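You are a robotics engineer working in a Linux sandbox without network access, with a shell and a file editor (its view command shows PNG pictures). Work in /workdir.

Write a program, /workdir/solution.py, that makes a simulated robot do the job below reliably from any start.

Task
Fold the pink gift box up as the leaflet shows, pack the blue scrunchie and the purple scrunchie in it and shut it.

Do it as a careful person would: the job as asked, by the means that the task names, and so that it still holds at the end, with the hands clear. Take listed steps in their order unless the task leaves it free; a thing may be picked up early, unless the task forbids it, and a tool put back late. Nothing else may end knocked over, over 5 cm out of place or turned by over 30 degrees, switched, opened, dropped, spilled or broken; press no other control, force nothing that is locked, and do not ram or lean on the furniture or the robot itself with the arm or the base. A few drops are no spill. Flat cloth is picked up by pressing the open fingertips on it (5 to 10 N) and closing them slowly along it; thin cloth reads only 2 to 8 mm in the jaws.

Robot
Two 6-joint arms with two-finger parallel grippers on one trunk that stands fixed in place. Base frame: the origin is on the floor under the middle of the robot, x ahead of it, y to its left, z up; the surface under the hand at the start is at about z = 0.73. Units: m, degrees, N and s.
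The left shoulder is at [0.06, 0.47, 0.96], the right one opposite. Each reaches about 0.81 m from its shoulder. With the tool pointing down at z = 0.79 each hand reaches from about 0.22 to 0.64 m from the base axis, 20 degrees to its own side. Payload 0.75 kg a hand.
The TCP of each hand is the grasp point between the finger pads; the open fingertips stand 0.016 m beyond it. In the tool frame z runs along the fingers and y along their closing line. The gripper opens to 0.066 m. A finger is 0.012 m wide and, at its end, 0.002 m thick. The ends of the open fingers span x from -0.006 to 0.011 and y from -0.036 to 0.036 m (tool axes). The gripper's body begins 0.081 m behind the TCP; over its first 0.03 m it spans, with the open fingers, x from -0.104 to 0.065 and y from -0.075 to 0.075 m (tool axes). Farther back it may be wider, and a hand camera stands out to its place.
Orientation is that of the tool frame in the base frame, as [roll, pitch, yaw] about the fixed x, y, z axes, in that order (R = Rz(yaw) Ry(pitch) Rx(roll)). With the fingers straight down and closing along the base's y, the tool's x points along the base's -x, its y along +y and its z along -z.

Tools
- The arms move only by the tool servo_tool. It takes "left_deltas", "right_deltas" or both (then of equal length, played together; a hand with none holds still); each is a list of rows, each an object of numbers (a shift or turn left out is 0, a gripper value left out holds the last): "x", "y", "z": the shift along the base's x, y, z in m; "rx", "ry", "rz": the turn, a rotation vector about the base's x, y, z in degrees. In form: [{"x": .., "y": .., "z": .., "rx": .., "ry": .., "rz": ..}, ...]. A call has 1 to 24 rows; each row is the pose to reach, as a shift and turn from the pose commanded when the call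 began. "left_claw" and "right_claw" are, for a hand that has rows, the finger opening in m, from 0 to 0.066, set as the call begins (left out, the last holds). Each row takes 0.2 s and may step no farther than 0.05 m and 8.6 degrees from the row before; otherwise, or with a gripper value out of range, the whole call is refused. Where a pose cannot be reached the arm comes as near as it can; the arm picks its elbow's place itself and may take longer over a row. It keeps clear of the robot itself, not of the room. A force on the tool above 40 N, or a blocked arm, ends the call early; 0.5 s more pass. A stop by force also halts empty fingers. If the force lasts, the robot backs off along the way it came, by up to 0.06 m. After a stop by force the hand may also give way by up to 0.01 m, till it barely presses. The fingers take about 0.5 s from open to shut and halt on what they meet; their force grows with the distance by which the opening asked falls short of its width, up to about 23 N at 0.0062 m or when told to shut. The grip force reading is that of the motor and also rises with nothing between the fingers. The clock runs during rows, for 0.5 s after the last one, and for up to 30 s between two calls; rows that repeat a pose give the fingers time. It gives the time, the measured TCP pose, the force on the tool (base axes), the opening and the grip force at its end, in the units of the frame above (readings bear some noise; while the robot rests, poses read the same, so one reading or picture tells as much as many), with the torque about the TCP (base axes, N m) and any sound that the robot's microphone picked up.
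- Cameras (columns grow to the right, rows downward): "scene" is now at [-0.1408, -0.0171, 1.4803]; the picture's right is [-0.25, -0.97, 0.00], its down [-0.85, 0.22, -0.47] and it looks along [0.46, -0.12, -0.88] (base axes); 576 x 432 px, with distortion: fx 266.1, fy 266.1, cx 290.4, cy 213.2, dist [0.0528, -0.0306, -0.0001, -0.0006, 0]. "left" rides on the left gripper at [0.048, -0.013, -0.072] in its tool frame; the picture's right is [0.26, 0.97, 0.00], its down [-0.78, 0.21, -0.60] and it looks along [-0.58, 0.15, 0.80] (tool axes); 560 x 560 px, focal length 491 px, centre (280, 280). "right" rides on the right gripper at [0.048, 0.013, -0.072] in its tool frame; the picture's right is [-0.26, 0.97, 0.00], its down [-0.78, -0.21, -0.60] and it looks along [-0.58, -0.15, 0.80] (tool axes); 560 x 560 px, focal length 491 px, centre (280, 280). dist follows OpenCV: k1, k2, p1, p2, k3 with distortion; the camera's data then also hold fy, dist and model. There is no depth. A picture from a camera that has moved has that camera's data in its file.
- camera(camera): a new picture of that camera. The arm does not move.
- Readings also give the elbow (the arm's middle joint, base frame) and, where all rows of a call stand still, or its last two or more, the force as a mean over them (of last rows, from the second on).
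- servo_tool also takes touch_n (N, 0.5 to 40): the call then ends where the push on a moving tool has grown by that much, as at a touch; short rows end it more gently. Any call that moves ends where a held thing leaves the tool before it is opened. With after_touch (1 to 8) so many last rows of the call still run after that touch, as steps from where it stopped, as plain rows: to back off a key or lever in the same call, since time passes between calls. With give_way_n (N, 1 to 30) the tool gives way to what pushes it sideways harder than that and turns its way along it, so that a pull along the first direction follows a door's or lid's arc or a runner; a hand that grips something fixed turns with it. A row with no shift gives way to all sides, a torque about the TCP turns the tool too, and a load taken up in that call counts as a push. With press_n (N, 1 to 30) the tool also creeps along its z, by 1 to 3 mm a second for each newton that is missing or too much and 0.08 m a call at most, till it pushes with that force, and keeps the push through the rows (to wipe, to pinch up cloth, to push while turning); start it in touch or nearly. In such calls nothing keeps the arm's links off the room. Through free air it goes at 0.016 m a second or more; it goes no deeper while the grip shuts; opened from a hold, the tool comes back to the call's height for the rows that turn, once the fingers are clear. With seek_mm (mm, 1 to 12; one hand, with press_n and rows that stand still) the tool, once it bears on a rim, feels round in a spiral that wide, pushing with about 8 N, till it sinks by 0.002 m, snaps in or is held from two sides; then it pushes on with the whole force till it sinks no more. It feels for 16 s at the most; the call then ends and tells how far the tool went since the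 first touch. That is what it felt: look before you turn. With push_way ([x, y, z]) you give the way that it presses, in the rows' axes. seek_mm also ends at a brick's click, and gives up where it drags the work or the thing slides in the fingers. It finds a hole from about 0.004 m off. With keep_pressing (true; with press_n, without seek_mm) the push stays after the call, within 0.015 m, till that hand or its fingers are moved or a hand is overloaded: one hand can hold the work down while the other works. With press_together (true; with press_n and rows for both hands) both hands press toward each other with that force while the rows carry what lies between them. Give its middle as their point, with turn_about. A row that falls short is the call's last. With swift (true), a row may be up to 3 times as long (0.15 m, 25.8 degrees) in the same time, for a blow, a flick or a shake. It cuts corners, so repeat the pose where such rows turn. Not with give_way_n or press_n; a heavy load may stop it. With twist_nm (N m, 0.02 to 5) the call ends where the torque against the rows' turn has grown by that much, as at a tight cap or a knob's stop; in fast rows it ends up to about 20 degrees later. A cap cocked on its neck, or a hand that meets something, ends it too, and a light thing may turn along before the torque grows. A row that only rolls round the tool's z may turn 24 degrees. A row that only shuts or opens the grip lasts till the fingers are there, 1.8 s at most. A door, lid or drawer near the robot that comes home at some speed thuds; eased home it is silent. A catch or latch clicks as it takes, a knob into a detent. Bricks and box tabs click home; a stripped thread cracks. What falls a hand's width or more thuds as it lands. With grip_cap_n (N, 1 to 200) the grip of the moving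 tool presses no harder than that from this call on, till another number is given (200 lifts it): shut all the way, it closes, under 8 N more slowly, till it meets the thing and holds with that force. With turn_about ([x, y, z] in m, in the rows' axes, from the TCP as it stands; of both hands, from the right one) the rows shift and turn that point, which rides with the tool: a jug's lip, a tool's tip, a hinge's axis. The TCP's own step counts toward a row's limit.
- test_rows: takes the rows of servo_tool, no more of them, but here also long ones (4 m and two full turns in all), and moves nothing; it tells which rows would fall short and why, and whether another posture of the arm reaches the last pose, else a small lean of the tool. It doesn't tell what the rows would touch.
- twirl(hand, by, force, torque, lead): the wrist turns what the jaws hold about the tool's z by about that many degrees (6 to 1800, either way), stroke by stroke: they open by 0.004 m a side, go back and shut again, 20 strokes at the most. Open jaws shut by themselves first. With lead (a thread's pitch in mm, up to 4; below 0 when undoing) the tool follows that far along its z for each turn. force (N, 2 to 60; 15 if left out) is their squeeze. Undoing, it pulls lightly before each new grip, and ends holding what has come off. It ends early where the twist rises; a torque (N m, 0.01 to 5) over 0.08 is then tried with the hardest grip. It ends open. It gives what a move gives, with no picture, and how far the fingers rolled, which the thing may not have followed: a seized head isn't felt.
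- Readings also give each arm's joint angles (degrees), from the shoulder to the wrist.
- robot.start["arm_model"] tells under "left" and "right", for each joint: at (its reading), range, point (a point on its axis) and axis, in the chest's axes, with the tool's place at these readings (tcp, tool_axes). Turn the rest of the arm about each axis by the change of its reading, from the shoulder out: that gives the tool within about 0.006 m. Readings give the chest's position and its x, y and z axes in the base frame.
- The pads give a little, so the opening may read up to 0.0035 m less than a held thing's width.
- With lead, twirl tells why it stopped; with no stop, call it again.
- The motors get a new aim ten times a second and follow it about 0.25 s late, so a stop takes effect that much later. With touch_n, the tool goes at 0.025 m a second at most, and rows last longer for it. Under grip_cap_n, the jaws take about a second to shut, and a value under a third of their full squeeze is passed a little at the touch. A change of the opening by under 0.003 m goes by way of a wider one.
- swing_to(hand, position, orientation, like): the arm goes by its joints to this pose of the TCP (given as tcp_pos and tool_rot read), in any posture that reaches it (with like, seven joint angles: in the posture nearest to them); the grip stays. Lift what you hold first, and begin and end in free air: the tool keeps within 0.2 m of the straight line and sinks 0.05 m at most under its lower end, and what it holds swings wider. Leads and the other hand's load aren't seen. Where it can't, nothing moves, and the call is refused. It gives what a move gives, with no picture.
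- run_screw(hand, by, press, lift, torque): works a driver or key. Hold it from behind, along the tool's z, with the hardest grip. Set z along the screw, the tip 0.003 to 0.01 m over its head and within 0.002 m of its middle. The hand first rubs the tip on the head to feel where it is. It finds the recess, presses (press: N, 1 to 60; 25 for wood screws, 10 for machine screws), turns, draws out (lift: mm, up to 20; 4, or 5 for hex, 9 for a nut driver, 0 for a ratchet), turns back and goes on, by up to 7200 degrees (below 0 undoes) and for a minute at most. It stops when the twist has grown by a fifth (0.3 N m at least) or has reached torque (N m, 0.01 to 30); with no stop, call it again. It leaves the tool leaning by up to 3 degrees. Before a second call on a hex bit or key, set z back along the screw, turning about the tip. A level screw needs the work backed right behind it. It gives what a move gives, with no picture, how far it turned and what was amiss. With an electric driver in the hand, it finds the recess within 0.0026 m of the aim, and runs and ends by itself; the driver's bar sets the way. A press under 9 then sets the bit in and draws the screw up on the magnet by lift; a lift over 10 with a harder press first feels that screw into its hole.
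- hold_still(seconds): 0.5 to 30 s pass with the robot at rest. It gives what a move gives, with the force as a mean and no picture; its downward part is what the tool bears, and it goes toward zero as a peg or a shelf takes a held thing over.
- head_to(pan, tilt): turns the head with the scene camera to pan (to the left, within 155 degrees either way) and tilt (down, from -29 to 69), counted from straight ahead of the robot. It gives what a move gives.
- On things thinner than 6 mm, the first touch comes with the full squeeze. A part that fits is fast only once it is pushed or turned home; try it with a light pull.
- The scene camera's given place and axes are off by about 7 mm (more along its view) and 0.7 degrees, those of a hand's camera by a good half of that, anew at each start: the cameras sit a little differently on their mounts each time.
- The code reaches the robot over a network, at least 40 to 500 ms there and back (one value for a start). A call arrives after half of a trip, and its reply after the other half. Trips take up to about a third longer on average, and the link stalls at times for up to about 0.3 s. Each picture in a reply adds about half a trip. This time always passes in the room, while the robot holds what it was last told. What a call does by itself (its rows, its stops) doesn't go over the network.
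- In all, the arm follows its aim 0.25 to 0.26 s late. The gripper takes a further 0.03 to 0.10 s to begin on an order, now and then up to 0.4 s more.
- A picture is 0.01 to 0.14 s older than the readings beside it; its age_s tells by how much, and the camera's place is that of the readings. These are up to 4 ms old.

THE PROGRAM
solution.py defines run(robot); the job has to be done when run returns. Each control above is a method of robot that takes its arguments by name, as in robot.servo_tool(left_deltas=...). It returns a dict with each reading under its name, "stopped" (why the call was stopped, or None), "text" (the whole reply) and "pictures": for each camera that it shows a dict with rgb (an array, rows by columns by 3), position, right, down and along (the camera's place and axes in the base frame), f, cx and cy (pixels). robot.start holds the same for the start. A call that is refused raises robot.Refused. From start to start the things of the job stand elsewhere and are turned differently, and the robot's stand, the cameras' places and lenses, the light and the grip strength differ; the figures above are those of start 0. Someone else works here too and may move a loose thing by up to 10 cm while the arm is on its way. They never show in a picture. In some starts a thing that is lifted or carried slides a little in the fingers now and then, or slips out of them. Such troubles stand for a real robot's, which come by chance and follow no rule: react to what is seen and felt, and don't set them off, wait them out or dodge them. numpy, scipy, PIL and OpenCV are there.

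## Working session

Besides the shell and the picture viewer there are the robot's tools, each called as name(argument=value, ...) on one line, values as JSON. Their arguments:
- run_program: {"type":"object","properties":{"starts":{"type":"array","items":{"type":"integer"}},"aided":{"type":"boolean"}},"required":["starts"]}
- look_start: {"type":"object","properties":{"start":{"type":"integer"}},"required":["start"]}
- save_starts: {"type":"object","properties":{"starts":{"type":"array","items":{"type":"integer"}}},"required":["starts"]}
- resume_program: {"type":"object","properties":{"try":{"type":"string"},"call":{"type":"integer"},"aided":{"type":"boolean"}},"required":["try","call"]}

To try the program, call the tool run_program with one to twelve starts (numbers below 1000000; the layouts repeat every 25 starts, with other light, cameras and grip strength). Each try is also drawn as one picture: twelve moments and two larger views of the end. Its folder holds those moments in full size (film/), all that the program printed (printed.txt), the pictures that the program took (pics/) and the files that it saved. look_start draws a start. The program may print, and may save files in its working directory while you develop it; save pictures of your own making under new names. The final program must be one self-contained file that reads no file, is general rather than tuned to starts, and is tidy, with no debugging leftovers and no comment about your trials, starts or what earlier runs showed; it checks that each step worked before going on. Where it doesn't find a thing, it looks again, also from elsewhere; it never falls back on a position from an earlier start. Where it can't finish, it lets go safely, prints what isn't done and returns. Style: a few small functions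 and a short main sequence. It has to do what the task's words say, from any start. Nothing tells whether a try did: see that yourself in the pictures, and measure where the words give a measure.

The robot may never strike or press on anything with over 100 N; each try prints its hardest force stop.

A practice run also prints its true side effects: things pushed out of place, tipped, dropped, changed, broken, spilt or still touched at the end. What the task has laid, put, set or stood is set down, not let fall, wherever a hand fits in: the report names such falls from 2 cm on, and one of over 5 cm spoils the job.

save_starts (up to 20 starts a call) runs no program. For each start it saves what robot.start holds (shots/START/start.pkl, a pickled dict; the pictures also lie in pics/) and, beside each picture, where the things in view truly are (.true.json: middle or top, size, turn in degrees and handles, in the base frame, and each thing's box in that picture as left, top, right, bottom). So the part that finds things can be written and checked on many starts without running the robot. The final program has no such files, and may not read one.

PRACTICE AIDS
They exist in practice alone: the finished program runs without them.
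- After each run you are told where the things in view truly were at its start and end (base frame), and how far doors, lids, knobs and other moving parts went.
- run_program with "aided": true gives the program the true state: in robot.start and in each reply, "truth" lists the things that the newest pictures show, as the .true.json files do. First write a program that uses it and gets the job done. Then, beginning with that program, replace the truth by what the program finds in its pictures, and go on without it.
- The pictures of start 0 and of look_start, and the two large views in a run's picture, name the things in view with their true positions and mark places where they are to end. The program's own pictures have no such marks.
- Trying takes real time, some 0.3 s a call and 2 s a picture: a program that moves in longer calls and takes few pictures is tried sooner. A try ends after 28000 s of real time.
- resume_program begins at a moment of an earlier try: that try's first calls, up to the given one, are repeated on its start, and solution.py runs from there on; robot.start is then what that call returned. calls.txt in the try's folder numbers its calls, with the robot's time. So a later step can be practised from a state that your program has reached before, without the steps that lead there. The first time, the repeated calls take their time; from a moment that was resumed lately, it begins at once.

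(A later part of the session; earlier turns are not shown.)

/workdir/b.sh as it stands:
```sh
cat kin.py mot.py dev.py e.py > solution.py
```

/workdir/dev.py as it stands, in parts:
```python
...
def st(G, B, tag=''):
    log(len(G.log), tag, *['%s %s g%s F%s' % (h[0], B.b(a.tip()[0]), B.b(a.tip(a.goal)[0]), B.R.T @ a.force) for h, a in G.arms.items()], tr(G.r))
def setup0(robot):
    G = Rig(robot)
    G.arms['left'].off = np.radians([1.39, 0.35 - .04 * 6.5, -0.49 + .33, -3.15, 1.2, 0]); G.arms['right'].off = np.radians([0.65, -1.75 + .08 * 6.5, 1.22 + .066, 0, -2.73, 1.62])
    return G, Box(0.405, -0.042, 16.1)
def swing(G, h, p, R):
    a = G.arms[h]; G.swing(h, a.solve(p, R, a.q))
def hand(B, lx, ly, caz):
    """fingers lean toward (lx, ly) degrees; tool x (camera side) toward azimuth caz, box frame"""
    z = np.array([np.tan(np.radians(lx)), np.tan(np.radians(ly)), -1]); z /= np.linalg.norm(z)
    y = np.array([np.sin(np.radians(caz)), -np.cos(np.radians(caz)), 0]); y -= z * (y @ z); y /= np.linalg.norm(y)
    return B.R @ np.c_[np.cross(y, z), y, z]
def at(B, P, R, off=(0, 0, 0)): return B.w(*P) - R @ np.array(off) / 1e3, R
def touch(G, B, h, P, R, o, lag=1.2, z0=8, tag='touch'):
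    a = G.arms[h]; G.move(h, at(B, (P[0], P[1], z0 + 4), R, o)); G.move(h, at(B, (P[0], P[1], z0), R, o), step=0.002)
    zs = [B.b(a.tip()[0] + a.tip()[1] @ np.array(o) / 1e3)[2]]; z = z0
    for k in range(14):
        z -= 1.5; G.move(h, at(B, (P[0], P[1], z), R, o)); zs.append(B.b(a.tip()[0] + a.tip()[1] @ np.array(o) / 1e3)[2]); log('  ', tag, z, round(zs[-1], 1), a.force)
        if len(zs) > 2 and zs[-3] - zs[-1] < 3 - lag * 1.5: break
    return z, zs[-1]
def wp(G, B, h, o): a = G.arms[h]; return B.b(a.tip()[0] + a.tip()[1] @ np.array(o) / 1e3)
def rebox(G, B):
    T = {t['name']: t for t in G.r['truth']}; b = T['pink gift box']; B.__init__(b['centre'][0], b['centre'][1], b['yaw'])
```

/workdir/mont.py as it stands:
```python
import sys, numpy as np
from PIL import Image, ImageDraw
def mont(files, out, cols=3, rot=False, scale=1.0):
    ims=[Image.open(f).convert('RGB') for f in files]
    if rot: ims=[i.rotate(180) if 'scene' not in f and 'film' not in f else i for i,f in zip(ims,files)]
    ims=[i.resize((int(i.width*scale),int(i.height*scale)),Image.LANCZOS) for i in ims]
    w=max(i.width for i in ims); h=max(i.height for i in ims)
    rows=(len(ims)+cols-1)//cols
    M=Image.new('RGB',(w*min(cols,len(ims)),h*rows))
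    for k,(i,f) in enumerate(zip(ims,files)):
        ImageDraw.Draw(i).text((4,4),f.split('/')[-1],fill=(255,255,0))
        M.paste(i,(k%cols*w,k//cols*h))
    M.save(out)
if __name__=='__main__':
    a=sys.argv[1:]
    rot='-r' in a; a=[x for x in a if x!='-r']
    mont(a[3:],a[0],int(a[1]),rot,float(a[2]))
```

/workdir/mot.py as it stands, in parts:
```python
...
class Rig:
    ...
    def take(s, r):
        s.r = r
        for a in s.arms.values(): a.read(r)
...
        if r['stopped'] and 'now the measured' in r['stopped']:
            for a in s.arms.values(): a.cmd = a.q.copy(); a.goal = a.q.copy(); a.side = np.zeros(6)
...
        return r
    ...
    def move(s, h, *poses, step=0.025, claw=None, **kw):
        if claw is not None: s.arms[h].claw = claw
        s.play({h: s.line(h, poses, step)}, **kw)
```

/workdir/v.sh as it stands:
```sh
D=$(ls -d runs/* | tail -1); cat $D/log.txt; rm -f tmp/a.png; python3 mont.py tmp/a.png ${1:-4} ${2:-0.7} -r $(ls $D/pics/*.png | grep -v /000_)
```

```bash
cd /workdir; sh v.sh 5 0.55
```

```text
   touch 6.5 6.3 [-7.6  9.8  3.7]
   touch 5.0 4.5 [-7.1  7.9  4.5]
   touch 3.5 3.8 [-4.4  4.4  3.4]
   touch 2.0 3.5 [-2.   3.4  3.5]
9 hold l [26.8 36.5  1.5] g[25.  38.2 -0.8] F[-3.4  5.3  4.9] r [-115.8  -30.1   54.8] g[-114.3  -29.5   56.7] F[0.7 1.5 2.9] box [0.405, -0.042, 0.731] 16.0 t0 
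   touch 6.5 6.2 [-4.2 -5.4  3.7]
   touch 5.0 4.7 [-4.  -4.5  4.6]
   touch 3.5 3.1 [-4.6 -5.9  4.9]
   touch 2.0 2.8 [-5.7 -7.9  9. ]
   touch 0.5 2.7 [ -7.  -10.1  11.3]
17 push [-145.4  -34.8    2.6] l [27.3 36.1  1.2] g[24.9 38.2 -0.8] F[-1.8  3.6  5.1] r [-111.6  -29.1    9.1] g[-109.3  -29.4    8.5] F[-12.   -7.5   8.9] box [0.405, -0.043, 0.731] 16.0 t0 
18 push [-143.9  -34.1    2.8] l [27.3 36.1  1.2] g[24.9 38.2 -0.8] F[-2.8  3.6  5.4] r [-110.2  -28.4    9.2] g[-106.3  -29.4    8.5] F[-14.   -7.4  10.8] box [0.405, -0.043, 0.731] 16.0 t0 
19 push [-141.9  -33.5    2.7] l [27.4 35.9  1.2] g[24.9 38.2 -0.8] F[-2.   2.5  5.3] r [-108.2  -27.8    9.1] g[-103.3  -29.4    8.5] F[-14.   -7.6  11.1] box [0.405, -0.043, 0.731] 16.0 t0 
20 push [-139.2  -32.9    2.6] l [27.4 35.9  1.1] g[24.9 38.2 -0.8] F[-1.5  3.4  4.7] r [-105.4  -27.2    8.9] g[-100.3  -29.4    8.5] F[-14.6  -5.9  12.1] box [0.405, -0.043, 0.731] 16.0 t0 
21 push [-136.9  -32.7    2.9] l [27.4 35.8  1. ] g[24.9 38.2 -0.8] F[-1.8  3.5  5.2] r [-103.1  -27.     9.1] g[-97.3 -29.4   8.5] F[-14.3  -5.2  11.5] box [0.405, -0.043, 0.731] 16.0 t0 
22 arc 5 [-131.3  -35.2    4.9] l [27.8 35.6  1.2] g[24.9 38.2 -0.8] F[-1.3  3.4  3.4] r [-97.6 -29.6  11.5] g[-95.6 -29.4  13.2] F[-3.4 -0.8 -4.8] box [0.408, -0.044, 0.731] 18.0 t0 
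23 arc 10 [-128.3  -34.6   10.9] l [27.9 35.6  1.2] g[24.9 38.2 -0.8] F[-2.1  3.   4.4] r [-94.6 -29.2  17.7] g[-95.1 -29.4  16.9] F[-2.7 -0.8 -4.7] box [0.408, -0.044, 0.731] 18.0 t0 
24 arc 15 [-127.7  -34.9   14.2] l [28.  35.6  1.2] g[24.9 38.2 -0.8] F[0.  2.9 4.9] r [-94.  -29.4  21. ] g[-94.3 -29.4  20.6] F[-3.1 -0.4 -6. ] box [0.408, -0.044, 0.731] 18.0 t0 
25 arc 20 [-127.2  -34.8   17.1] l [28.  35.6  1.2] g[24.9 38.2 -0.8] F[-0.4  2.8  4.5] r [-93.5 -29.3  23.9] g[-93.2 -29.4  24.2] F[-1.4 -1.6 -6.1] box [0.408, -0.044, 0.731] 18.0 t0 
26 arc 30 [-123.9  -34.6   24.3] l [28.1 35.6  1.1] g[24.9 38.2 -0.8] F[-1.9  3.1  5.9] r [-90.2 -29.1  31.1] g[-90.  -29.4  31. ] F[-2.2 -0.8 -5.2] box [0.408, -0.044, 0.731] 18.0 t0 
27 arc 45 [-117.2  -34.7   33.4] l [28.1 35.6  1.1] g[24.9 38.2 -0.8] F[-1.1  3.4  4.7] r [-83.4 -29.4  40.1] g[-83.2 -29.4  39.9] F[-2.6 -1.1 -5.5] box [0.408, -0.044, 0.731] 18.0 t0 
28 arc 60 [-108.4  -35.1   39.8] l [28.1 35.6  1.1] g[24.9 38.2 -0.8] F[-1.3  3.5  4.8] r [-74.7 -29.6  46.7] g[-74.3 -29.4  46.7] F[-3.9 -1.7 -4.3] box [0.408, -0.044, 0.731] 18.0 t0 
29 arc 75 [-98.4 -34.2  43.7] l [28.1 35.6  1.1] g[24.9 38.2 -0.8] F[-0.7  2.1  5.4] r [-64.7 -28.8  50.4] g[-63.9 -29.4  51. ] F[-9.2 -4.2  2.1] box [0.409, -0.044, 0.731] 18.0 t0 
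30 arc 90 [-87.6 -34.3  45. ] l [28.1 35.6  1.1] g[24.9 38.2 -0.8] F[-0.9  3.4  5.9] r [-53.9 -28.9  51.6] g[-52.8 -29.4  52.5] F[-9.4 -4.6  1.5] box [0.409, -0.044, 0.731] 18.0 t0 
31 back l [28.1 35.5  1.1] g[24.9 38.2 -0.8] F[-0.4  2.6  4.8] r [-105.2  -28.8   52.1] g[-106.3  -29.4   51.7] F[ 8.3  4.9 -4.9] box [0.409, -0.044, 0.731] 18.0 t0 
32 wait l [28.2 35.3  1.1] g[24.9 38.2 -0.8] F[-0.9  2.1  5.9] r [-106.7  -29.    52.2] g[-106.3  -29.4   51.7] F[ 5.4  3.6 -4. ] box [0.409, -0.044, 0.731] 18.0 t0 
```

View /workdir/tmp/a.png

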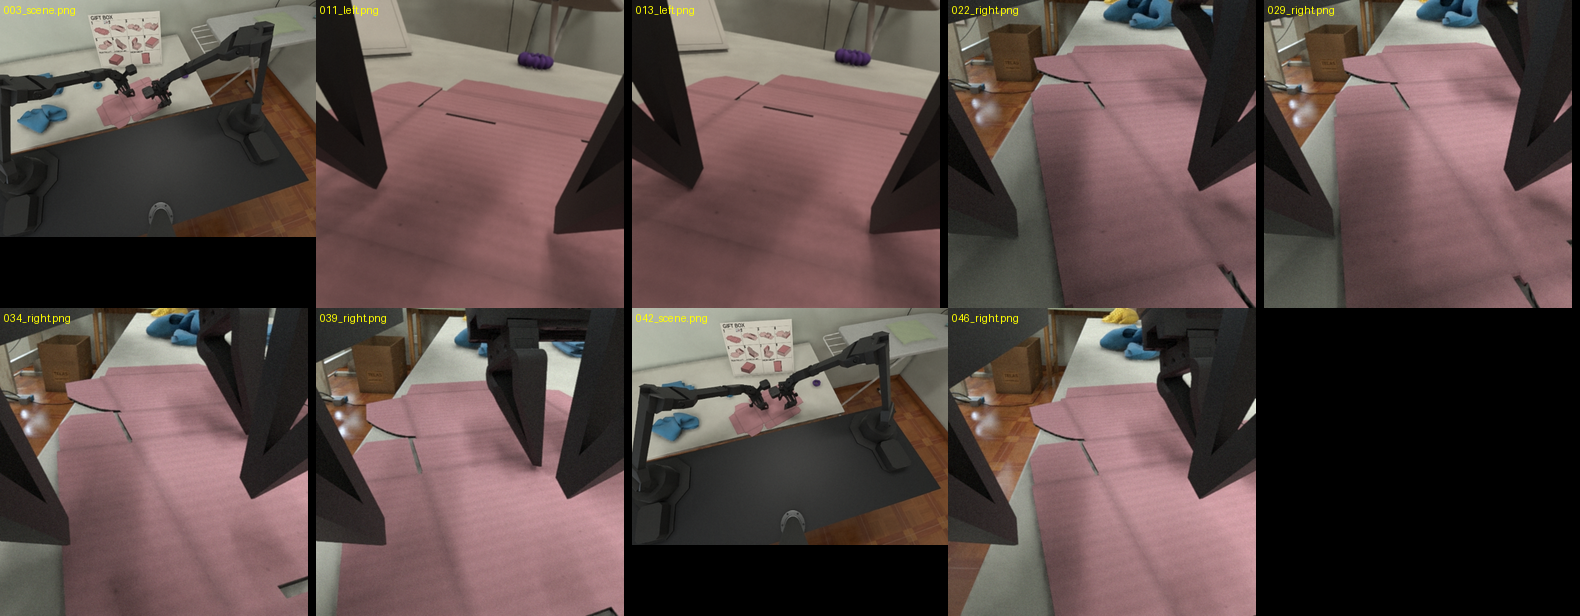

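```bash
cd /workdir; cat > e.py <<'EOF'
def run(robot):
    G, B = setup0(robot)
    R = hand(B, 8, 25, -90); o = (7.5, 34, 0); Y = -20
    RL = hand(B, 0, -25, 90); oL = (7.5, 0, 0)
    swing(G, 'left', *at(B, (35, 35, 50), RL, oL)); swing(G, 'right', *at(B, (-148, Y, 50), R, o))
    robot.camera(camera='scene')
    G.move('left', at(B, (35, 35, 5), RL, oL))
    for z in (0, -3, -6, -9, -12):
        G.move('left', at(B, (35, 35, z), RL, oL)); st(G, B, 'hold %s' % wp(G, B, 'left', oL))
    robot.camera(camera='left'); rebox(G, B)
    z, zc = touch(G, B, 'right', (-142, Y), R, o); robot.camera(camera='right')
    z = zc - 0.3
    for X in (-140, -137, -134, -131, -128):
        G.move('right', at(B, (X, Y, z), R, o)); st(G, B, 'push %s' % wp(G, B, 'right', o))
    robot.camera(camera='right')
    for th in (3, 6, 10, 15, 20, 30, 45, 60):
        t = np.radians(th); G.move('right', at(B, (-86.5 - 42 * np.cos(t), Y, zc + 45 * np.sin(t)), R, o)); st(G, B, 'arc %d %s' % (th, wp(G, B, 'right', o)))
        if th in (20, 60): robot.camera(camera='right')
    robot.camera(camera='scene')
    G.move('right', at(B, (-140, Y, 35), R, o)); st(G, B, 'back'); G.take(robot.hold_still(seconds=5)); st(G, B, 'wait')
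    pickle.dump(G.log, open('log.pkl', 'wb'))
EOF
sed -i "s/\*\['%s %s g%s F%s' % (h\[0\], B.b(a.tip()\[0\]), B.b(a.tip(a.goal)\[0\]), B.R.T @ a.force)/*['%s lag%s F%s' % (h[0], B.b(a.tip()[0]) - B.b(a.tip(a.goal)[0]), (B.R.T @ a.force).round(0))/" dev.py; sh b.sh
```

```text
(no output)
```

run_program(starts=[0], aided=true)

```text
start 0: the program ran to its end; ended at 34 s after 37 calls; force stops 0; side effects: order box is still touched; picture: runs/010_start0/film.png
truly, at the start (base frame, m): pink gift box middle [0.405, -0.042, 0.731], turned 16.0 degrees; blue scrunchie middle [0.563, 0.213, 0.739], turned -127.0 degrees; pink gift box inside top [0.404, -0.041, 0.733], turned 16.0 degrees; purple scrunchie middle [0.506, -0.358, 0.739], turned -65.0 degrees; pink gift box lid middle [0.357, 0.123, 0.731], turned to -0.0 degrees (shut 90.0, open 0.0); pink gift box lid flap middle [0.336, 0.199, 0.731], turned to 0.0 degrees (shut 90.0, open 0.0); pink gift box left lid wing middle [0.26, 0.098, 0.731], turned to 0.0 degrees (shut 90.0, open 0.0); pink gift box back wall middle [0.38, 0.043, 0.731], turned to -0.0 degrees (shut 90.0, open 0.0); pink gift box inner wall middle [0.445, -0.181, 0.731], turned to -0.0 degrees (shut 90.0, open 0.0); pink gift box right lid wing middle [0.453, 0.154, 0.731], turned to 0.0 degrees (shut 90.0, open 0.0); pink gift box wall top middle [0.437, -0.154, 0.731], turned to -0.0 degrees (shut 90.0, open 0.0); pink gift box left back ear middle [0.274, 0.012, 0.731], turned to 0.0 degrees (shut 90.0, open 0.0); pink gift box left front ear middle [0.323, -0.159, 0.731], turned to -0.0 degrees (shut 90.0, open 0.0); pink gift box front wall middle [0.429, -0.128, 0.731], turned to -0.0 degrees (shut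 90.0, open 0.0); pink gift box right back ear middle [0.487, 0.073, 0.731], turned to 0.0 degrees (shut 90.0, open 0.0); pink gift box left side middle [0.298, -0.073, 0.731], turned to -0.0 degrees (shut 90.0, open 0.0)
truly, at the end (base frame, m): pink gift box middle [0.41, -0.047, 0.731], turned 16.0 degrees; blue scrunchie middle [0.563, 0.213, 0.739], turned -127.0 degrees; pink gift box inside top [0.409, -0.045, 0.733], turned 16.0 degrees; purple scrunchie middle [0.506, -0.358, 0.739], turned -65.0 degrees; pink gift box left side middle [0.303, -0.077, 0.732], turned to 0.0 degrees (shut 90.0, open 0.0); pink gift box back wall middle [0.385, 0.039, 0.731], turned to 0.0 degrees (shut 90.0, open 0.0); pink gift box right side middle [0.517, -0.016, 0.731], turned to 0.0 degrees (shut 90.0, open 0.0); pink gift box right back ear middle [0.492, 0.069, 0.732], turned to 0.0 degrees (shut 90.0, open 0.0); pink gift box left back ear middle [0.279, 0.008, 0.731], turned to 0.0 degrees (shut 90.0, open 0.0); pink gift box front wall middle [0.434, -0.132, 0.732], turned to -0.0 degrees (shut 90.0, open 0.0); pink gift box lid middle [0.362, 0.119, 0.732], turned to -0.0 degrees (shut 90.0, open 0.0); pink gift box right front ear middle [0.541, -0.102, 0.732], turned to -0.0 degrees (shut 90.0, open 0.0); pink gift box right lid wing middle [0.458, 0.149, 0.731], turned to 0.0 degrees (shut 90.0, open 0.0); pink gift box wall top middle [0.442, -0.159, 0.732], turned to -0.0 degrees (shut 90.0, open 0.0); pink gift box inner wall middle [0.449, -0.185, 0.732], turned to -0.0 degrees (shut 90.0, open 0.0); pink gift box left lid wing middle [0.265, 0.094, 0.732], turned to -0.0 degrees (shut 90.0, open 0.0)
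truly, parts that move: pink gift box lid turns from 90 (shut) to 0 (open) degrees: -0 at the start, -0 to -0 on the way, -0 at the end; pink gift box lid flap turns from 90 (shut) to 0 (open) degrees: 0 at the start, 0 to 0 on the way, 0 at the end; pink gift box left lid wing turns from 90 (shut) to 0 (open) degrees: 0 at the start, 0 to 0 on the way, -0 at the end; pink gift box back wall turns from 90 (shut) to 0 (open) degrees: -0 at the start, -0 to -0 on the way, 0 at the end; pink gift box inner wall turns from 90 (shut) to 0 (open) degrees: -0 at the start, -0 to -0 on the way, -0 at the end; pink gift box right lid wing turns from 90 (shut) to 0 (open) degrees: 0 at the start, 0 to 0 on the way, 0 at the end; pink gift box wall top turns from 90 (shut) to 0 (open) degrees: -0 at the start, -0 to -0 on the way, -0 at the end; pink gift box left back ear turns from 90 (shut) to 0 (open) degrees: 0 at the start, 0 to 0 on the way, 0 at the end
```

```bash
cd /workdir; sh v.sh 4 0.55
```

```text
4 hold [36.3 35.2 -0.4] l lag[ 1.3  0.2 -0.4] F[-5.  9.  5.] r lag[-0.8  0.3 -1. ] F[ 2. -0.  3.] box [0.405, -0.042, 0.731] 16.0 t0 
5 hold [36.8 34.6 -1.9] l lag[ 1.8 -0.4  1.2] F[-5. 12.  4.] r lag[-1.1  0.2 -1.3] F[2. 0. 3.] box [0.405, -0.043, 0.731] 16.0 t0 
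6 hold [37.2 33.7 -2.2] l lag[ 2.3 -1.3  3.9] F[-5. 10.  6.] r lag[-1.1  0.1 -1.5] F[2. 0. 2.] box [0.406, -0.043, 0.731] 16.0 t0 
7 hold [37.7 32.6 -2.2] l lag[ 2.7 -2.3  6.9] F[-5. 12.  8.] r lag[-1.2  0.1 -1.6] F[1. 1. 2.] box [0.406, -0.044, 0.731] 16.0 t0 
8 hold [37.8 31.6 -2.4] l lag[ 2.8 -3.3  9.7] F[-4. 10. 10.] r lag[-1.4  0.  -1.8] F[1. 0. 2.] box [0.407, -0.045, 0.731] 16.0 t0 
   touch 6.5 7.3 [-3.4 -5.5  4.8]
   touch 5.0 5.5 [-4.1 -5.4  3.9]
   touch 3.5 3.6 [-4.7 -5.4  4.9]
   touch 2.0 3.1 [-4.1 -4.7  4.6]
   touch 0.5 3.1 [-6.4 -9.1 11.6]
16 push [-138.1  -19.3    3.9] l lag[ 3.5 -4.5  9.6] F[-3.  7. 10.] r lag[1.8 0.6 1.3] F[-0.  1. -4.] box [0.408, -0.046, 0.731] 16.0 t0 
17 push [-136.2  -19.6    3.2] l lag[ 3.6 -4.5  9.6] F[-2.  7. 10.] r lag[0.8 0.2 0.4] F[-9. -6.  6.] box [0.408, -0.046, 0.731] 16.0 t0 
18 push [-136.1  -19.5    3.1] l lag[ 3.7 -4.6  9.6] F[-4.  6.  9.] r lag[-2.   0.6  0.2] F[-13.  -7.  10.] box [0.408, -0.046, 0.731] 16.0 t0 
19 push [-135.2  -18.9    3.1] l lag[ 3.7 -4.6  9.5] F[-5.  6. 10.] r lag[-4.1  1.2  0.1] F[-14.  -7.  10.] box [0.408, -0.046, 0.731] 16.0 t0 
20 push [-133.4  -18.5    3. ] l lag[ 4.1 -4.5  9.8] F[-2.  6.  9.] r lag[-5.4  1.7 -0.2] F[-15.  -7.  11.] box [0.408, -0.046, 0.731] 16.0 t0 
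21 arc 3 [-133.3  -19.7    3.1] l lag[ 4.3 -4.5  9.8] F[-2.  8.  9.] r lag[-4.7  0.3 -3. ] F[-1.  1. -6.] box [0.409, -0.046, 0.731] 16.0 t0 
22 arc 6 [-132.2  -18.8    5.5] l lag[ 4.9 -5.  10.1] F[-4.  8.  9.] r lag[-3.8  1.2 -2.7] F[ 1.  2. -6.] box [0.41, -0.046, 0.731] 16.0 t0 
23 arc 10 [-128.8  -20.5   10.4] l lag[ 4.9 -5.  10.1] F[-4.  9.  7.] r lag[-0.9 -0.7 -0.7] F[-2.  1. -6.] box [0.41, -0.046, 0.731] 16.0 t0 
24 arc 15 [-126.4  -19.9   15. ] l lag[ 4.9 -5.  10.1] F[-3.  9.  8.] r lag[ 0.7 -0.1  0.3] F[-3. -0. -6.] box [0.41, -0.046, 0.731] 16.0 t0 
25 arc 20 [-124.8  -20.1   19.5] l lag[ 4.9 -5.  10.1] F[-3.  8.  8.] r lag[ 1.2 -0.2  1.1] F[-2.  0. -7.] box [0.41, -0.046, 0.731] 16.0 t0 
26 arc 30 [-123.1  -20.3   26.2] l lag[ 5.  -5.2 10. ] F[-4.  7.  9.] r lag[-0.3 -0.4  0.7] F[-2. -1. -5.] box [0.41, -0.046, 0.731] 16.0 t0 
27 arc 45 [-116.2  -19.8   34.7] l lag[ 5.  -5.2 10. ] F[-4.  9. 10.] r lag[ 0.   0.1 -0.2] F[-2. -1. -5.] box [0.41, -0.046, 0.731] 16.0 t0 
28 arc 60 [-107.9  -20.    42.1] l lag[ 4.9 -5.2 10. ] F[-4.  8.  9.] r lag[-0.3 -0.3 -0. ] F[-1. -1. -6.] box [0.41, -0.046, 0.731] 16.0 t0 
29 back l lag[ 5.  -5.2 10. ] F[-4.  8.  9.] r lag[-0.3  0.8  0.3] F[ 9.  4. -5.] box [0.41, -0.046, 0.731] 16.0 t0 
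30 wait l lag[ 5.  -5.6 10. ] F[-2.  6.  9.] r lag[-1.3  0.4  0.4] F[ 5.  3. -4.] box [0.41, -0.047, 0.731] 16.0 t0 
```

View /workdir/tmp/a.png

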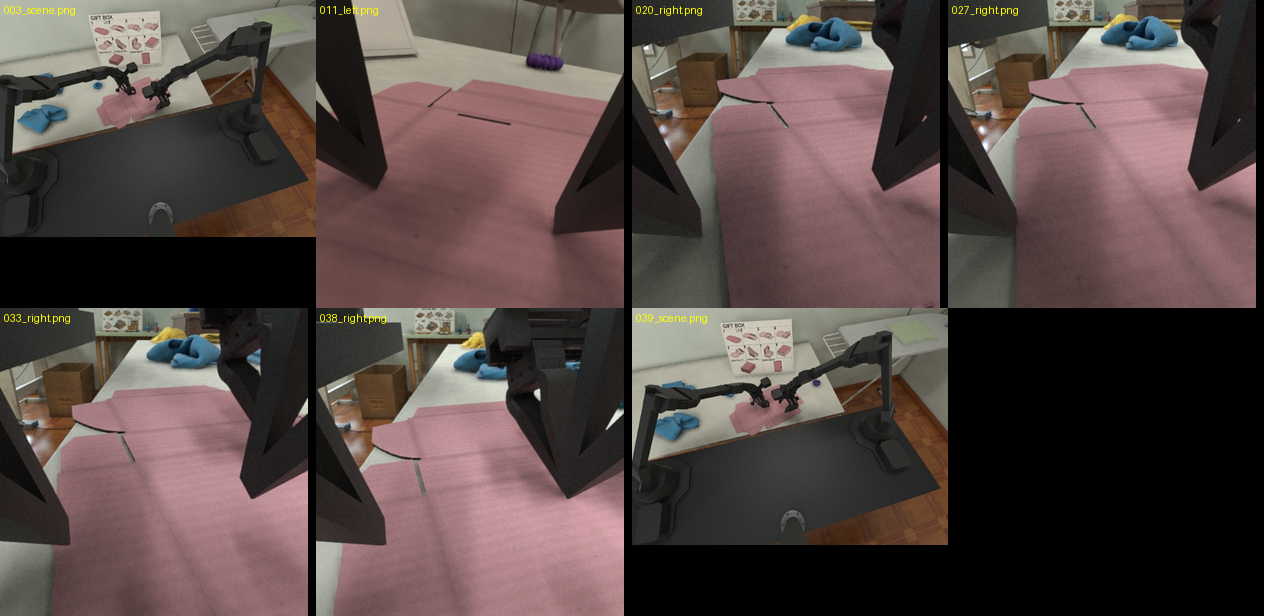

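```bash
cd /workdir && ls && cat kin.py mot.py dev.py e.py b.sh v.sh
```

```text
an1.py
an2.py
an3.py
b.sh
ba.py
ba2.py
dev.py
e.py
flat.py
kin.py
lib0.py
mont.py
mot.py
pics
rect0.py
runs
shots
solution.py
start0
tips.py
tmp
v.sh
import numpy as np
from scipy.spatial.transform import Rotation as Rot
SH = {'left': np.array([0.06, 0.47, 0.96]), 'right': np.array([0.06, -0.47, 0.96])}
L1, L2, L3, OFF = 0.30594, 0.300, 0.1997, np.arctan2(0.06, 0.3)
def Rx(a): c, s = np.cos(a), np.sin(a); return np.array([[1, 0, 0], [0, c, -s], [0, s, c]])
def Ry(a): c, s = np.cos(a), np.sin(a); return np.array([[c, 0, s], [0, 1, 0], [-s, 0, c]])
def Rz(a): c, s = np.cos(a), np.sin(a); return np.array([[c, -s, 0], [s, c, 0], [0, 0, 1]])
TOOL = Ry(np.pi / 2)
MIR = {'left': np.array([-1, 1, 1, -1, 1, -1]), 'right': np.ones(6)}
def joints(r, h):
    return np.radians(np.array(r[h + '_joint angles'])[[0, 1, 3, 4, 5, 6]]) * MIR[h]
def fk(h, q, full=False):
    R1 = Rz(q[0]); R2 = R1 @ Ry(q[1]); e = SH[h] + R2 @ np.array([0.06, 0, 0.3])
    R3 = R2 @ Ry(q[2] - np.pi / 2); w = e + R3[:, 0] * L2
    R4 = R3 @ Rx(q[3]); R5 = R4 @ Ry(q[4]); R6 = R5 @ Rx(q[5]); p = w + R5[:, 0] * L3
    if not full: return p, R6 @ TOOL
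    ax = [R1[:, 2], R2[:, 1], R3[:, 1], R3[:, 0], R5[:, 1], R5[:, 0]]; pt = [SH[h], SH[h], e, w, w, w]
    J = np.array([np.r_[np.cross(a, p - o), a] for a, o in zip(ax, pt)]).T
    return p, R6 @ TOOL, J, e, w
def ik(h, p, R, near=None):
    R6 = R @ TOOL.T; w = p - R6[:, 0] * L3 - SH[h]
    q0 = np.arctan2(w[1], w[0]); rr = np.hypot(w[0], w[1]); d = np.linalg.norm(w)
    if d > L1 + L2 - 1e-4: return None
    a = np.arccos((L1 ** 2 + d * d - L2 ** 2) / (2 * L1 * d)); b = np.arccos((L1 ** 2 + L2 ** 2 - d * d) / (2 * L1 * L2))
    q1 = np.arctan2(rr, w[2]) - a - OFF; q2 = np.pi - b + OFF
    M = (Rz(q0) @ Ry(q1 + q2 - np.pi / 2)).T @ R6
    q4 = np.arccos(np.clip(M[0, 0], -1, 1)); q3 = np.arctan2(M[1, 0], -M[2, 0]); q5 = np.arctan2(M[0, 1], M[0, 2])
    q = np.array([q0, q1, q2, q3, q4, q5])
    if near is not None:
        wrap = lambda x: (x + np.pi) % (2 * np.pi) - np.pi
        alt = np.array([q0, q1, q2, wrap(q3 + np.pi), -q4, wrap(q5 + np.pi)])
        if np.abs(alt - near).sum() < np.abs(q - near).sum(): q = alt
    return q
def pose(r, h):
    return np.array(r[h + '_tcp_pos']), Rot.from_euler('xyz', r[h + '_tool_rot'], degrees=True).as_matrix()
def grav(h,q):
    p,R,J,e,w=fk(h,q,True); tau=np.zeros(6)
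    ax=J[3:].T; pts=[SH[h],SH[h],e,w,w,w]
    for m,c,n in((0.8,(SH[h]+e)/2+(e-SH[h])*.15,2),(0.75,(e+w)/2,3),(0.9,w+(p-w)*.4,5)):
        for j in range(n): tau[j]+=np.cross(c-pts[j],[0,0,-9.81*m])@ax[j]
    return tau
TIP = 0.019
def rotvec(R): return Rot.from_matrix(R).as_rotvec()
def rotm(v): return Rot.from_rotvec(v).as_matrix()
def aim(az, tilt, roll=0.0):
    return Rz(np.radians(az)) @ Ry(np.radians(90 - tilt)) @ Rx(np.radians(roll)) @ TOOL

class Arm:
    def __init__(s, name, r):
        s.name = name; s.off = np.zeros(6)
        pass
        s.read(r); s.cmd = s.q.copy(); s.goal = s.q.copy(); s.side = np.zeros(6); s.claw = 0.066
    def read(s, r):
        q = joints(r, s.name); p, R = pose(r, s.name); p0, R0, J, _, _ = fk(s.name, q, True)
        W = np.array([1e4, 1e4, 1e4, 1500, 1500, 1500]); A = J * W[:, None]
        s.q = q + np.linalg.solve(A.T @ A + np.eye(6) * 1500 ** 2, A.T @ (W * np.r_[p - p0, rotvec(R @ R0.T)]))
        s.force = np.array(r[s.name + "_contact_force"]); s.moment = np.array(r[s.name + "_moment"]); s.width = r[s.name + '_width']
    def tip(s, q=None):
        p, R = fk(s.name, (s.q if q is None else q) + s.off)
        return p + R[:, 2] * TIP, R
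    def solve(s, p, R, near):
        q = ik(s.name, p - R[:, 2] * TIP, R, near + s.off)
        if q is None: raise RuntimeError('out of reach %s %s' % (s.name, p))
        return q - s.off
    def drive(s, q):
        s.side = np.clip(s.side + (q - s.goal) / np.radians(0.1), -1, 1); s.goal = q
        g = grav(s.name, q)
        sag = [0, -0.2 - 0.155 * g[1], -0.08 * g[2], -2.4 * g[3], -0.12, 0]
        band = [0.15, 0.43 + 0.09 * g[1], 0.42, 0.05, 0.18, 0.15]
        return q + np.radians(sag + band * s.side)

class Rig:
    def __init__(s, robot):
        s.robot = robot; s.r = robot.start; s.log = []
        s.arms = {h: Arm(h, s.r) for h in SH}
    def take(s, r):
        s.r = r
        for a in s.arms.values(): a.read(r)
        s.log.append({h: (a.cmd.copy(), a.goal.copy(), a.q.copy(), np.r_[a.force, a.moment], a.side.copy()) for h, a in s.arms.items()})
        if r['stopped'] and 'now the measured' in r['stopped']:
            for a in s.arms.values(): a.cmd = a.q.copy(); a.goal = a.q.copy(); a.side = np.zeros(6)
        if r['stopped'] or 'out of reach' in r['text']: log('STOP', r['stopped'], [l for l in r['text'].split('\n') if 'reach' in l])
        return r
    def swing(s, h, q):
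        a = s.arms[h]; a.side = np.sign(q - a.q); a.goal = q; a.cmd = a.drive(q); p, R = fk(h, a.cmd)
        like = np.insert(np.degrees(a.cmd * MIR[h]), 2, 0)
        return s.take(s.robot.swing_to(hand=h, position=p.tolist(), orientation=Rot.from_matrix(R).as_euler('xyz', degrees=True).tolist(), like=like.tolist()))
    def play(s, paths, **kw):
        n = max(len(p) for p in paths.values())
        for k in range(0, n, 24):
            args = {}
            for h, path in paths.items():
                a = s.arms[h]; p0, R0 = fk(h, a.cmd); rows = []
                for i in range(k, min(n, k + 24)):
                    a.cmd = a.drive(path[min(i, len(path) - 1)]); p, R = fk(h, a.cmd)
                    rows.append(dict(zip(('x', 'y', 'z', 'rx', 'ry', 'rz'), np.r_[p - p0, np.degrees(rotvec(R @ R0.T))].tolist())))
                args[h + '_deltas'] = rows; args[h + '_claw'] = a.claw
            s.take(s.robot.servo_tool(**args, **kw))
    def line(s, h, poses, step=0.025, turn=5.0):
        a = s.arms[h]; p0, R0 = a.tip(a.goal); q = a.goal; out = []
        for p, R in poses:
            p = np.array(p, float); R = R0 if R is None else R; v = rotvec(R @ R0.T)
            n = int(max(1, np.ceil(np.linalg.norm(p - p0) / step), np.ceil(np.degrees(np.linalg.norm(v)) / turn)))
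            for t in np.arange(1, n + 1) / n:
                q = a.solve(p0 + (p - p0) * t, rotm(v * t) @ R0, q); out.append(q)
            p0, R0 = p, R
        return out
    def jline(s, h, q):
        a = s.arms[h]
        for n in range(1, 100):
            path = [a.goal + (q - a.goal) * t / n for t in range(n + 1)]; P = [fk(h, x) for x in path]
            if all(np.linalg.norm(u[0] - v[0]) < 0.028 and np.linalg.norm(rotvec(u[1] @ v[1].T)) < np.radians(5.5) for u, v in zip(P, P[1:])) and np.abs(q - a.goal).max() / n < np.radians(8): return path[1:]
    def move(s, h, *poses, step=0.025, claw=None, **kw):
        if claw is not None: s.arms[h].claw = claw
        s.play({h: s.line(h, poses, step)}, **kw)
import pickle, cv2
np.set_printoptions(precision=1, suppress=True, linewidth=200)
def log(*a):
    with open('log.txt', 'a') as f: print(*a, file=f)
SHORT = {'left side':'Ls','right side':'Rs','left front ear':'Lfe','right front ear':'Rfe','left back ear':'Lbe','right back ear':'Rbe','front wall':'F','wall top':'T','inner wall':'I','back wall':'B','lid':'lid','lid flap':'flap','left lid wing':'Lw','right lid wing':'Rw'}
def tr(r):
    T = {t['name'][14:]: t for t in r.get('truth', []) if t['name'].startswith('pink')}
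    b = T.get('')
    return (('box %s %s t%s ' % (b['centre'], b['yaw'], b['tilt'])) if b else '') + ' '.join('%s=%.0f' % (SHORT[k], T[k]['now']) for k in SHORT if k in T and abs(T[k]['now']) > 0.6)
class Box:
    def __init__(s, x, y, yaw): s.o = np.array([x, y, 0.73]); s.yaw = yaw; s.R = Rz(np.radians(yaw))
    def w(s, X, Y, Z): return s.o + s.R @ np.array([X, Y, Z]) / 1e3
    def b(s, p): return s.R.T @ (p - s.o) * 1e3
    def aim(s, az, tilt, roll=0): return aim(az + s.yaw, tilt, roll)
def st(G, B, tag=''):
    log(len(G.log), tag, *['%s lag%s F%s' % (h[0], B.b(a.tip()[0]) - B.b(a.tip(a.goal)[0]), (B.R.T @ a.force).round(0)) for h, a in G.arms.items()], tr(G.r))
def setup0(robot):
    G = Rig(robot)
    G.arms['left'].off = np.radians([1.39, 0.35 - .04 * 6.5, -0.49 + .33, -3.15, 1.2, 0]); G.arms['right'].off = np.radians([0.65, -1.75 + .08 * 6.5, 1.22 + .066, 0, -2.73, 1.62])
    return G, Box(0.405, -0.042, 16.1)
def swing(G, h, p, R):
    a = G.arms[h]; G.swing(h, a.solve(p, R, a.q))
def hand(B, lx, ly, caz):
    """fingers lean toward (lx, ly) degrees; tool x (camera side) toward azimuth caz, box frame"""
    z = np.array([np.tan(np.radians(lx)), np.tan(np.radians(ly)), -1]); z /= np.linalg.norm(z)
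    y = np.array([np.sin(np.radians(caz)), -np.cos(np.radians(caz)), 0]); y -= z * (y @ z); y /= np.linalg.norm(y)
    return B.R @ np.c_[np.cross(y, z), y, z]
def at(B, P, R, off=(0, 0, 0)): return B.w(*P) - R @ np.array(off) / 1e3, R
def touch(G, B, h, P, R, o, lag=1.2, z0=8, tag='touch'):
    a = G.arms[h]; G.move(h, at(B, (P[0], P[1], z0 + 4), R, o)); G.move(h, at(B, (P[0], P[1], z0), R, o), step=0.002)
    zs = [B.b(a.tip()[0] + a.tip()[1] @ np.array(o) / 1e3)[2]]; z = z0
    for k in range(14):
        z -= 1.5; G.move(h, at(B, (P[0], P[1], z), R, o)); zs.append(B.b(a.tip()[0] + a.tip()[1] @ np.array(o) / 1e3)[2]); log('  ', tag, z, round(zs[-1], 1), a.force)
        if len(zs) > 2 and zs[-3] - zs[-1] < 3 - lag * 1.5: break
    return z, zs[-1]
def wp(G, B, h, o): a = G.arms[h]; return B.b(a.tip()[0] + a.tip()[1] @ np.array(o) / 1e3)
def rebox(G, B):
    T = {t['name']: t for t in G.r['truth']}; b = T['pink gift box']; B.__init__(b['centre'][0], b['centre'][1], b['yaw'])
def run(robot):
    G, B = setup0(robot)
    R = hand(B, 8, 25, -90); o = (7.5, 34, 0); Y = -20
    RL = hand(B, 0, -25, 90); oL = (7.5, 0, 0)
    swing(G, 'left', *at(B, (35, 35, 50), RL, oL)); swing(G, 'right', *at(B, (-148, Y, 50), R, o))
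    robot.camera(camera='scene')
    G.move('left', at(B, (35, 35, 5), RL, oL))
    for z in (0, -3, -6, -9, -12):
        G.move('left', at(B, (35, 35, z), RL, oL)); st(G, B, 'hold %s' % wp(G, B, 'left', oL))
    robot.camera(camera='left'); rebox(G, B)
    z, zc = touch(G, B, 'right', (-142, Y), R, o); robot.camera(camera='right')
    z = zc - 0.3
    for X in (-140, -137, -134, -131, -128):
        G.move('right', at(B, (X, Y, z), R, o)); st(G, B, 'push %s' % wp(G, B, 'right', o))
    robot.camera(camera='right')
    for th in (3, 6, 10, 15, 20, 30, 45, 60):
        t = np.radians(th); G.move('right', at(B, (-86.5 - 42 * np.cos(t), Y, zc + 45 * np.sin(t)), R, o)); st(G, B, 'arc %d %s' % (th, wp(G, B, 'right', o)))
        if th in (20, 60): robot.camera(camera='right')
    robot.camera(camera='scene')
    G.move('right', at(B, (-140, Y, 35), R, o)); st(G, B, 'back'); G.take(robot.hold_still(seconds=5)); st(G, B, 'wait')
    pickle.dump(G.log, open('log.pkl', 'wb'))
cat kin.py mot.py dev.py e.py > solution.py
D=$(ls -d runs/* | tail -1); cat $D/log.txt; rm -f tmp/a.png; python3 mont.py tmp/a.png ${1:-4} ${2:-0.7} -r $(ls $D/pics/*.png | grep -v /000_)
```

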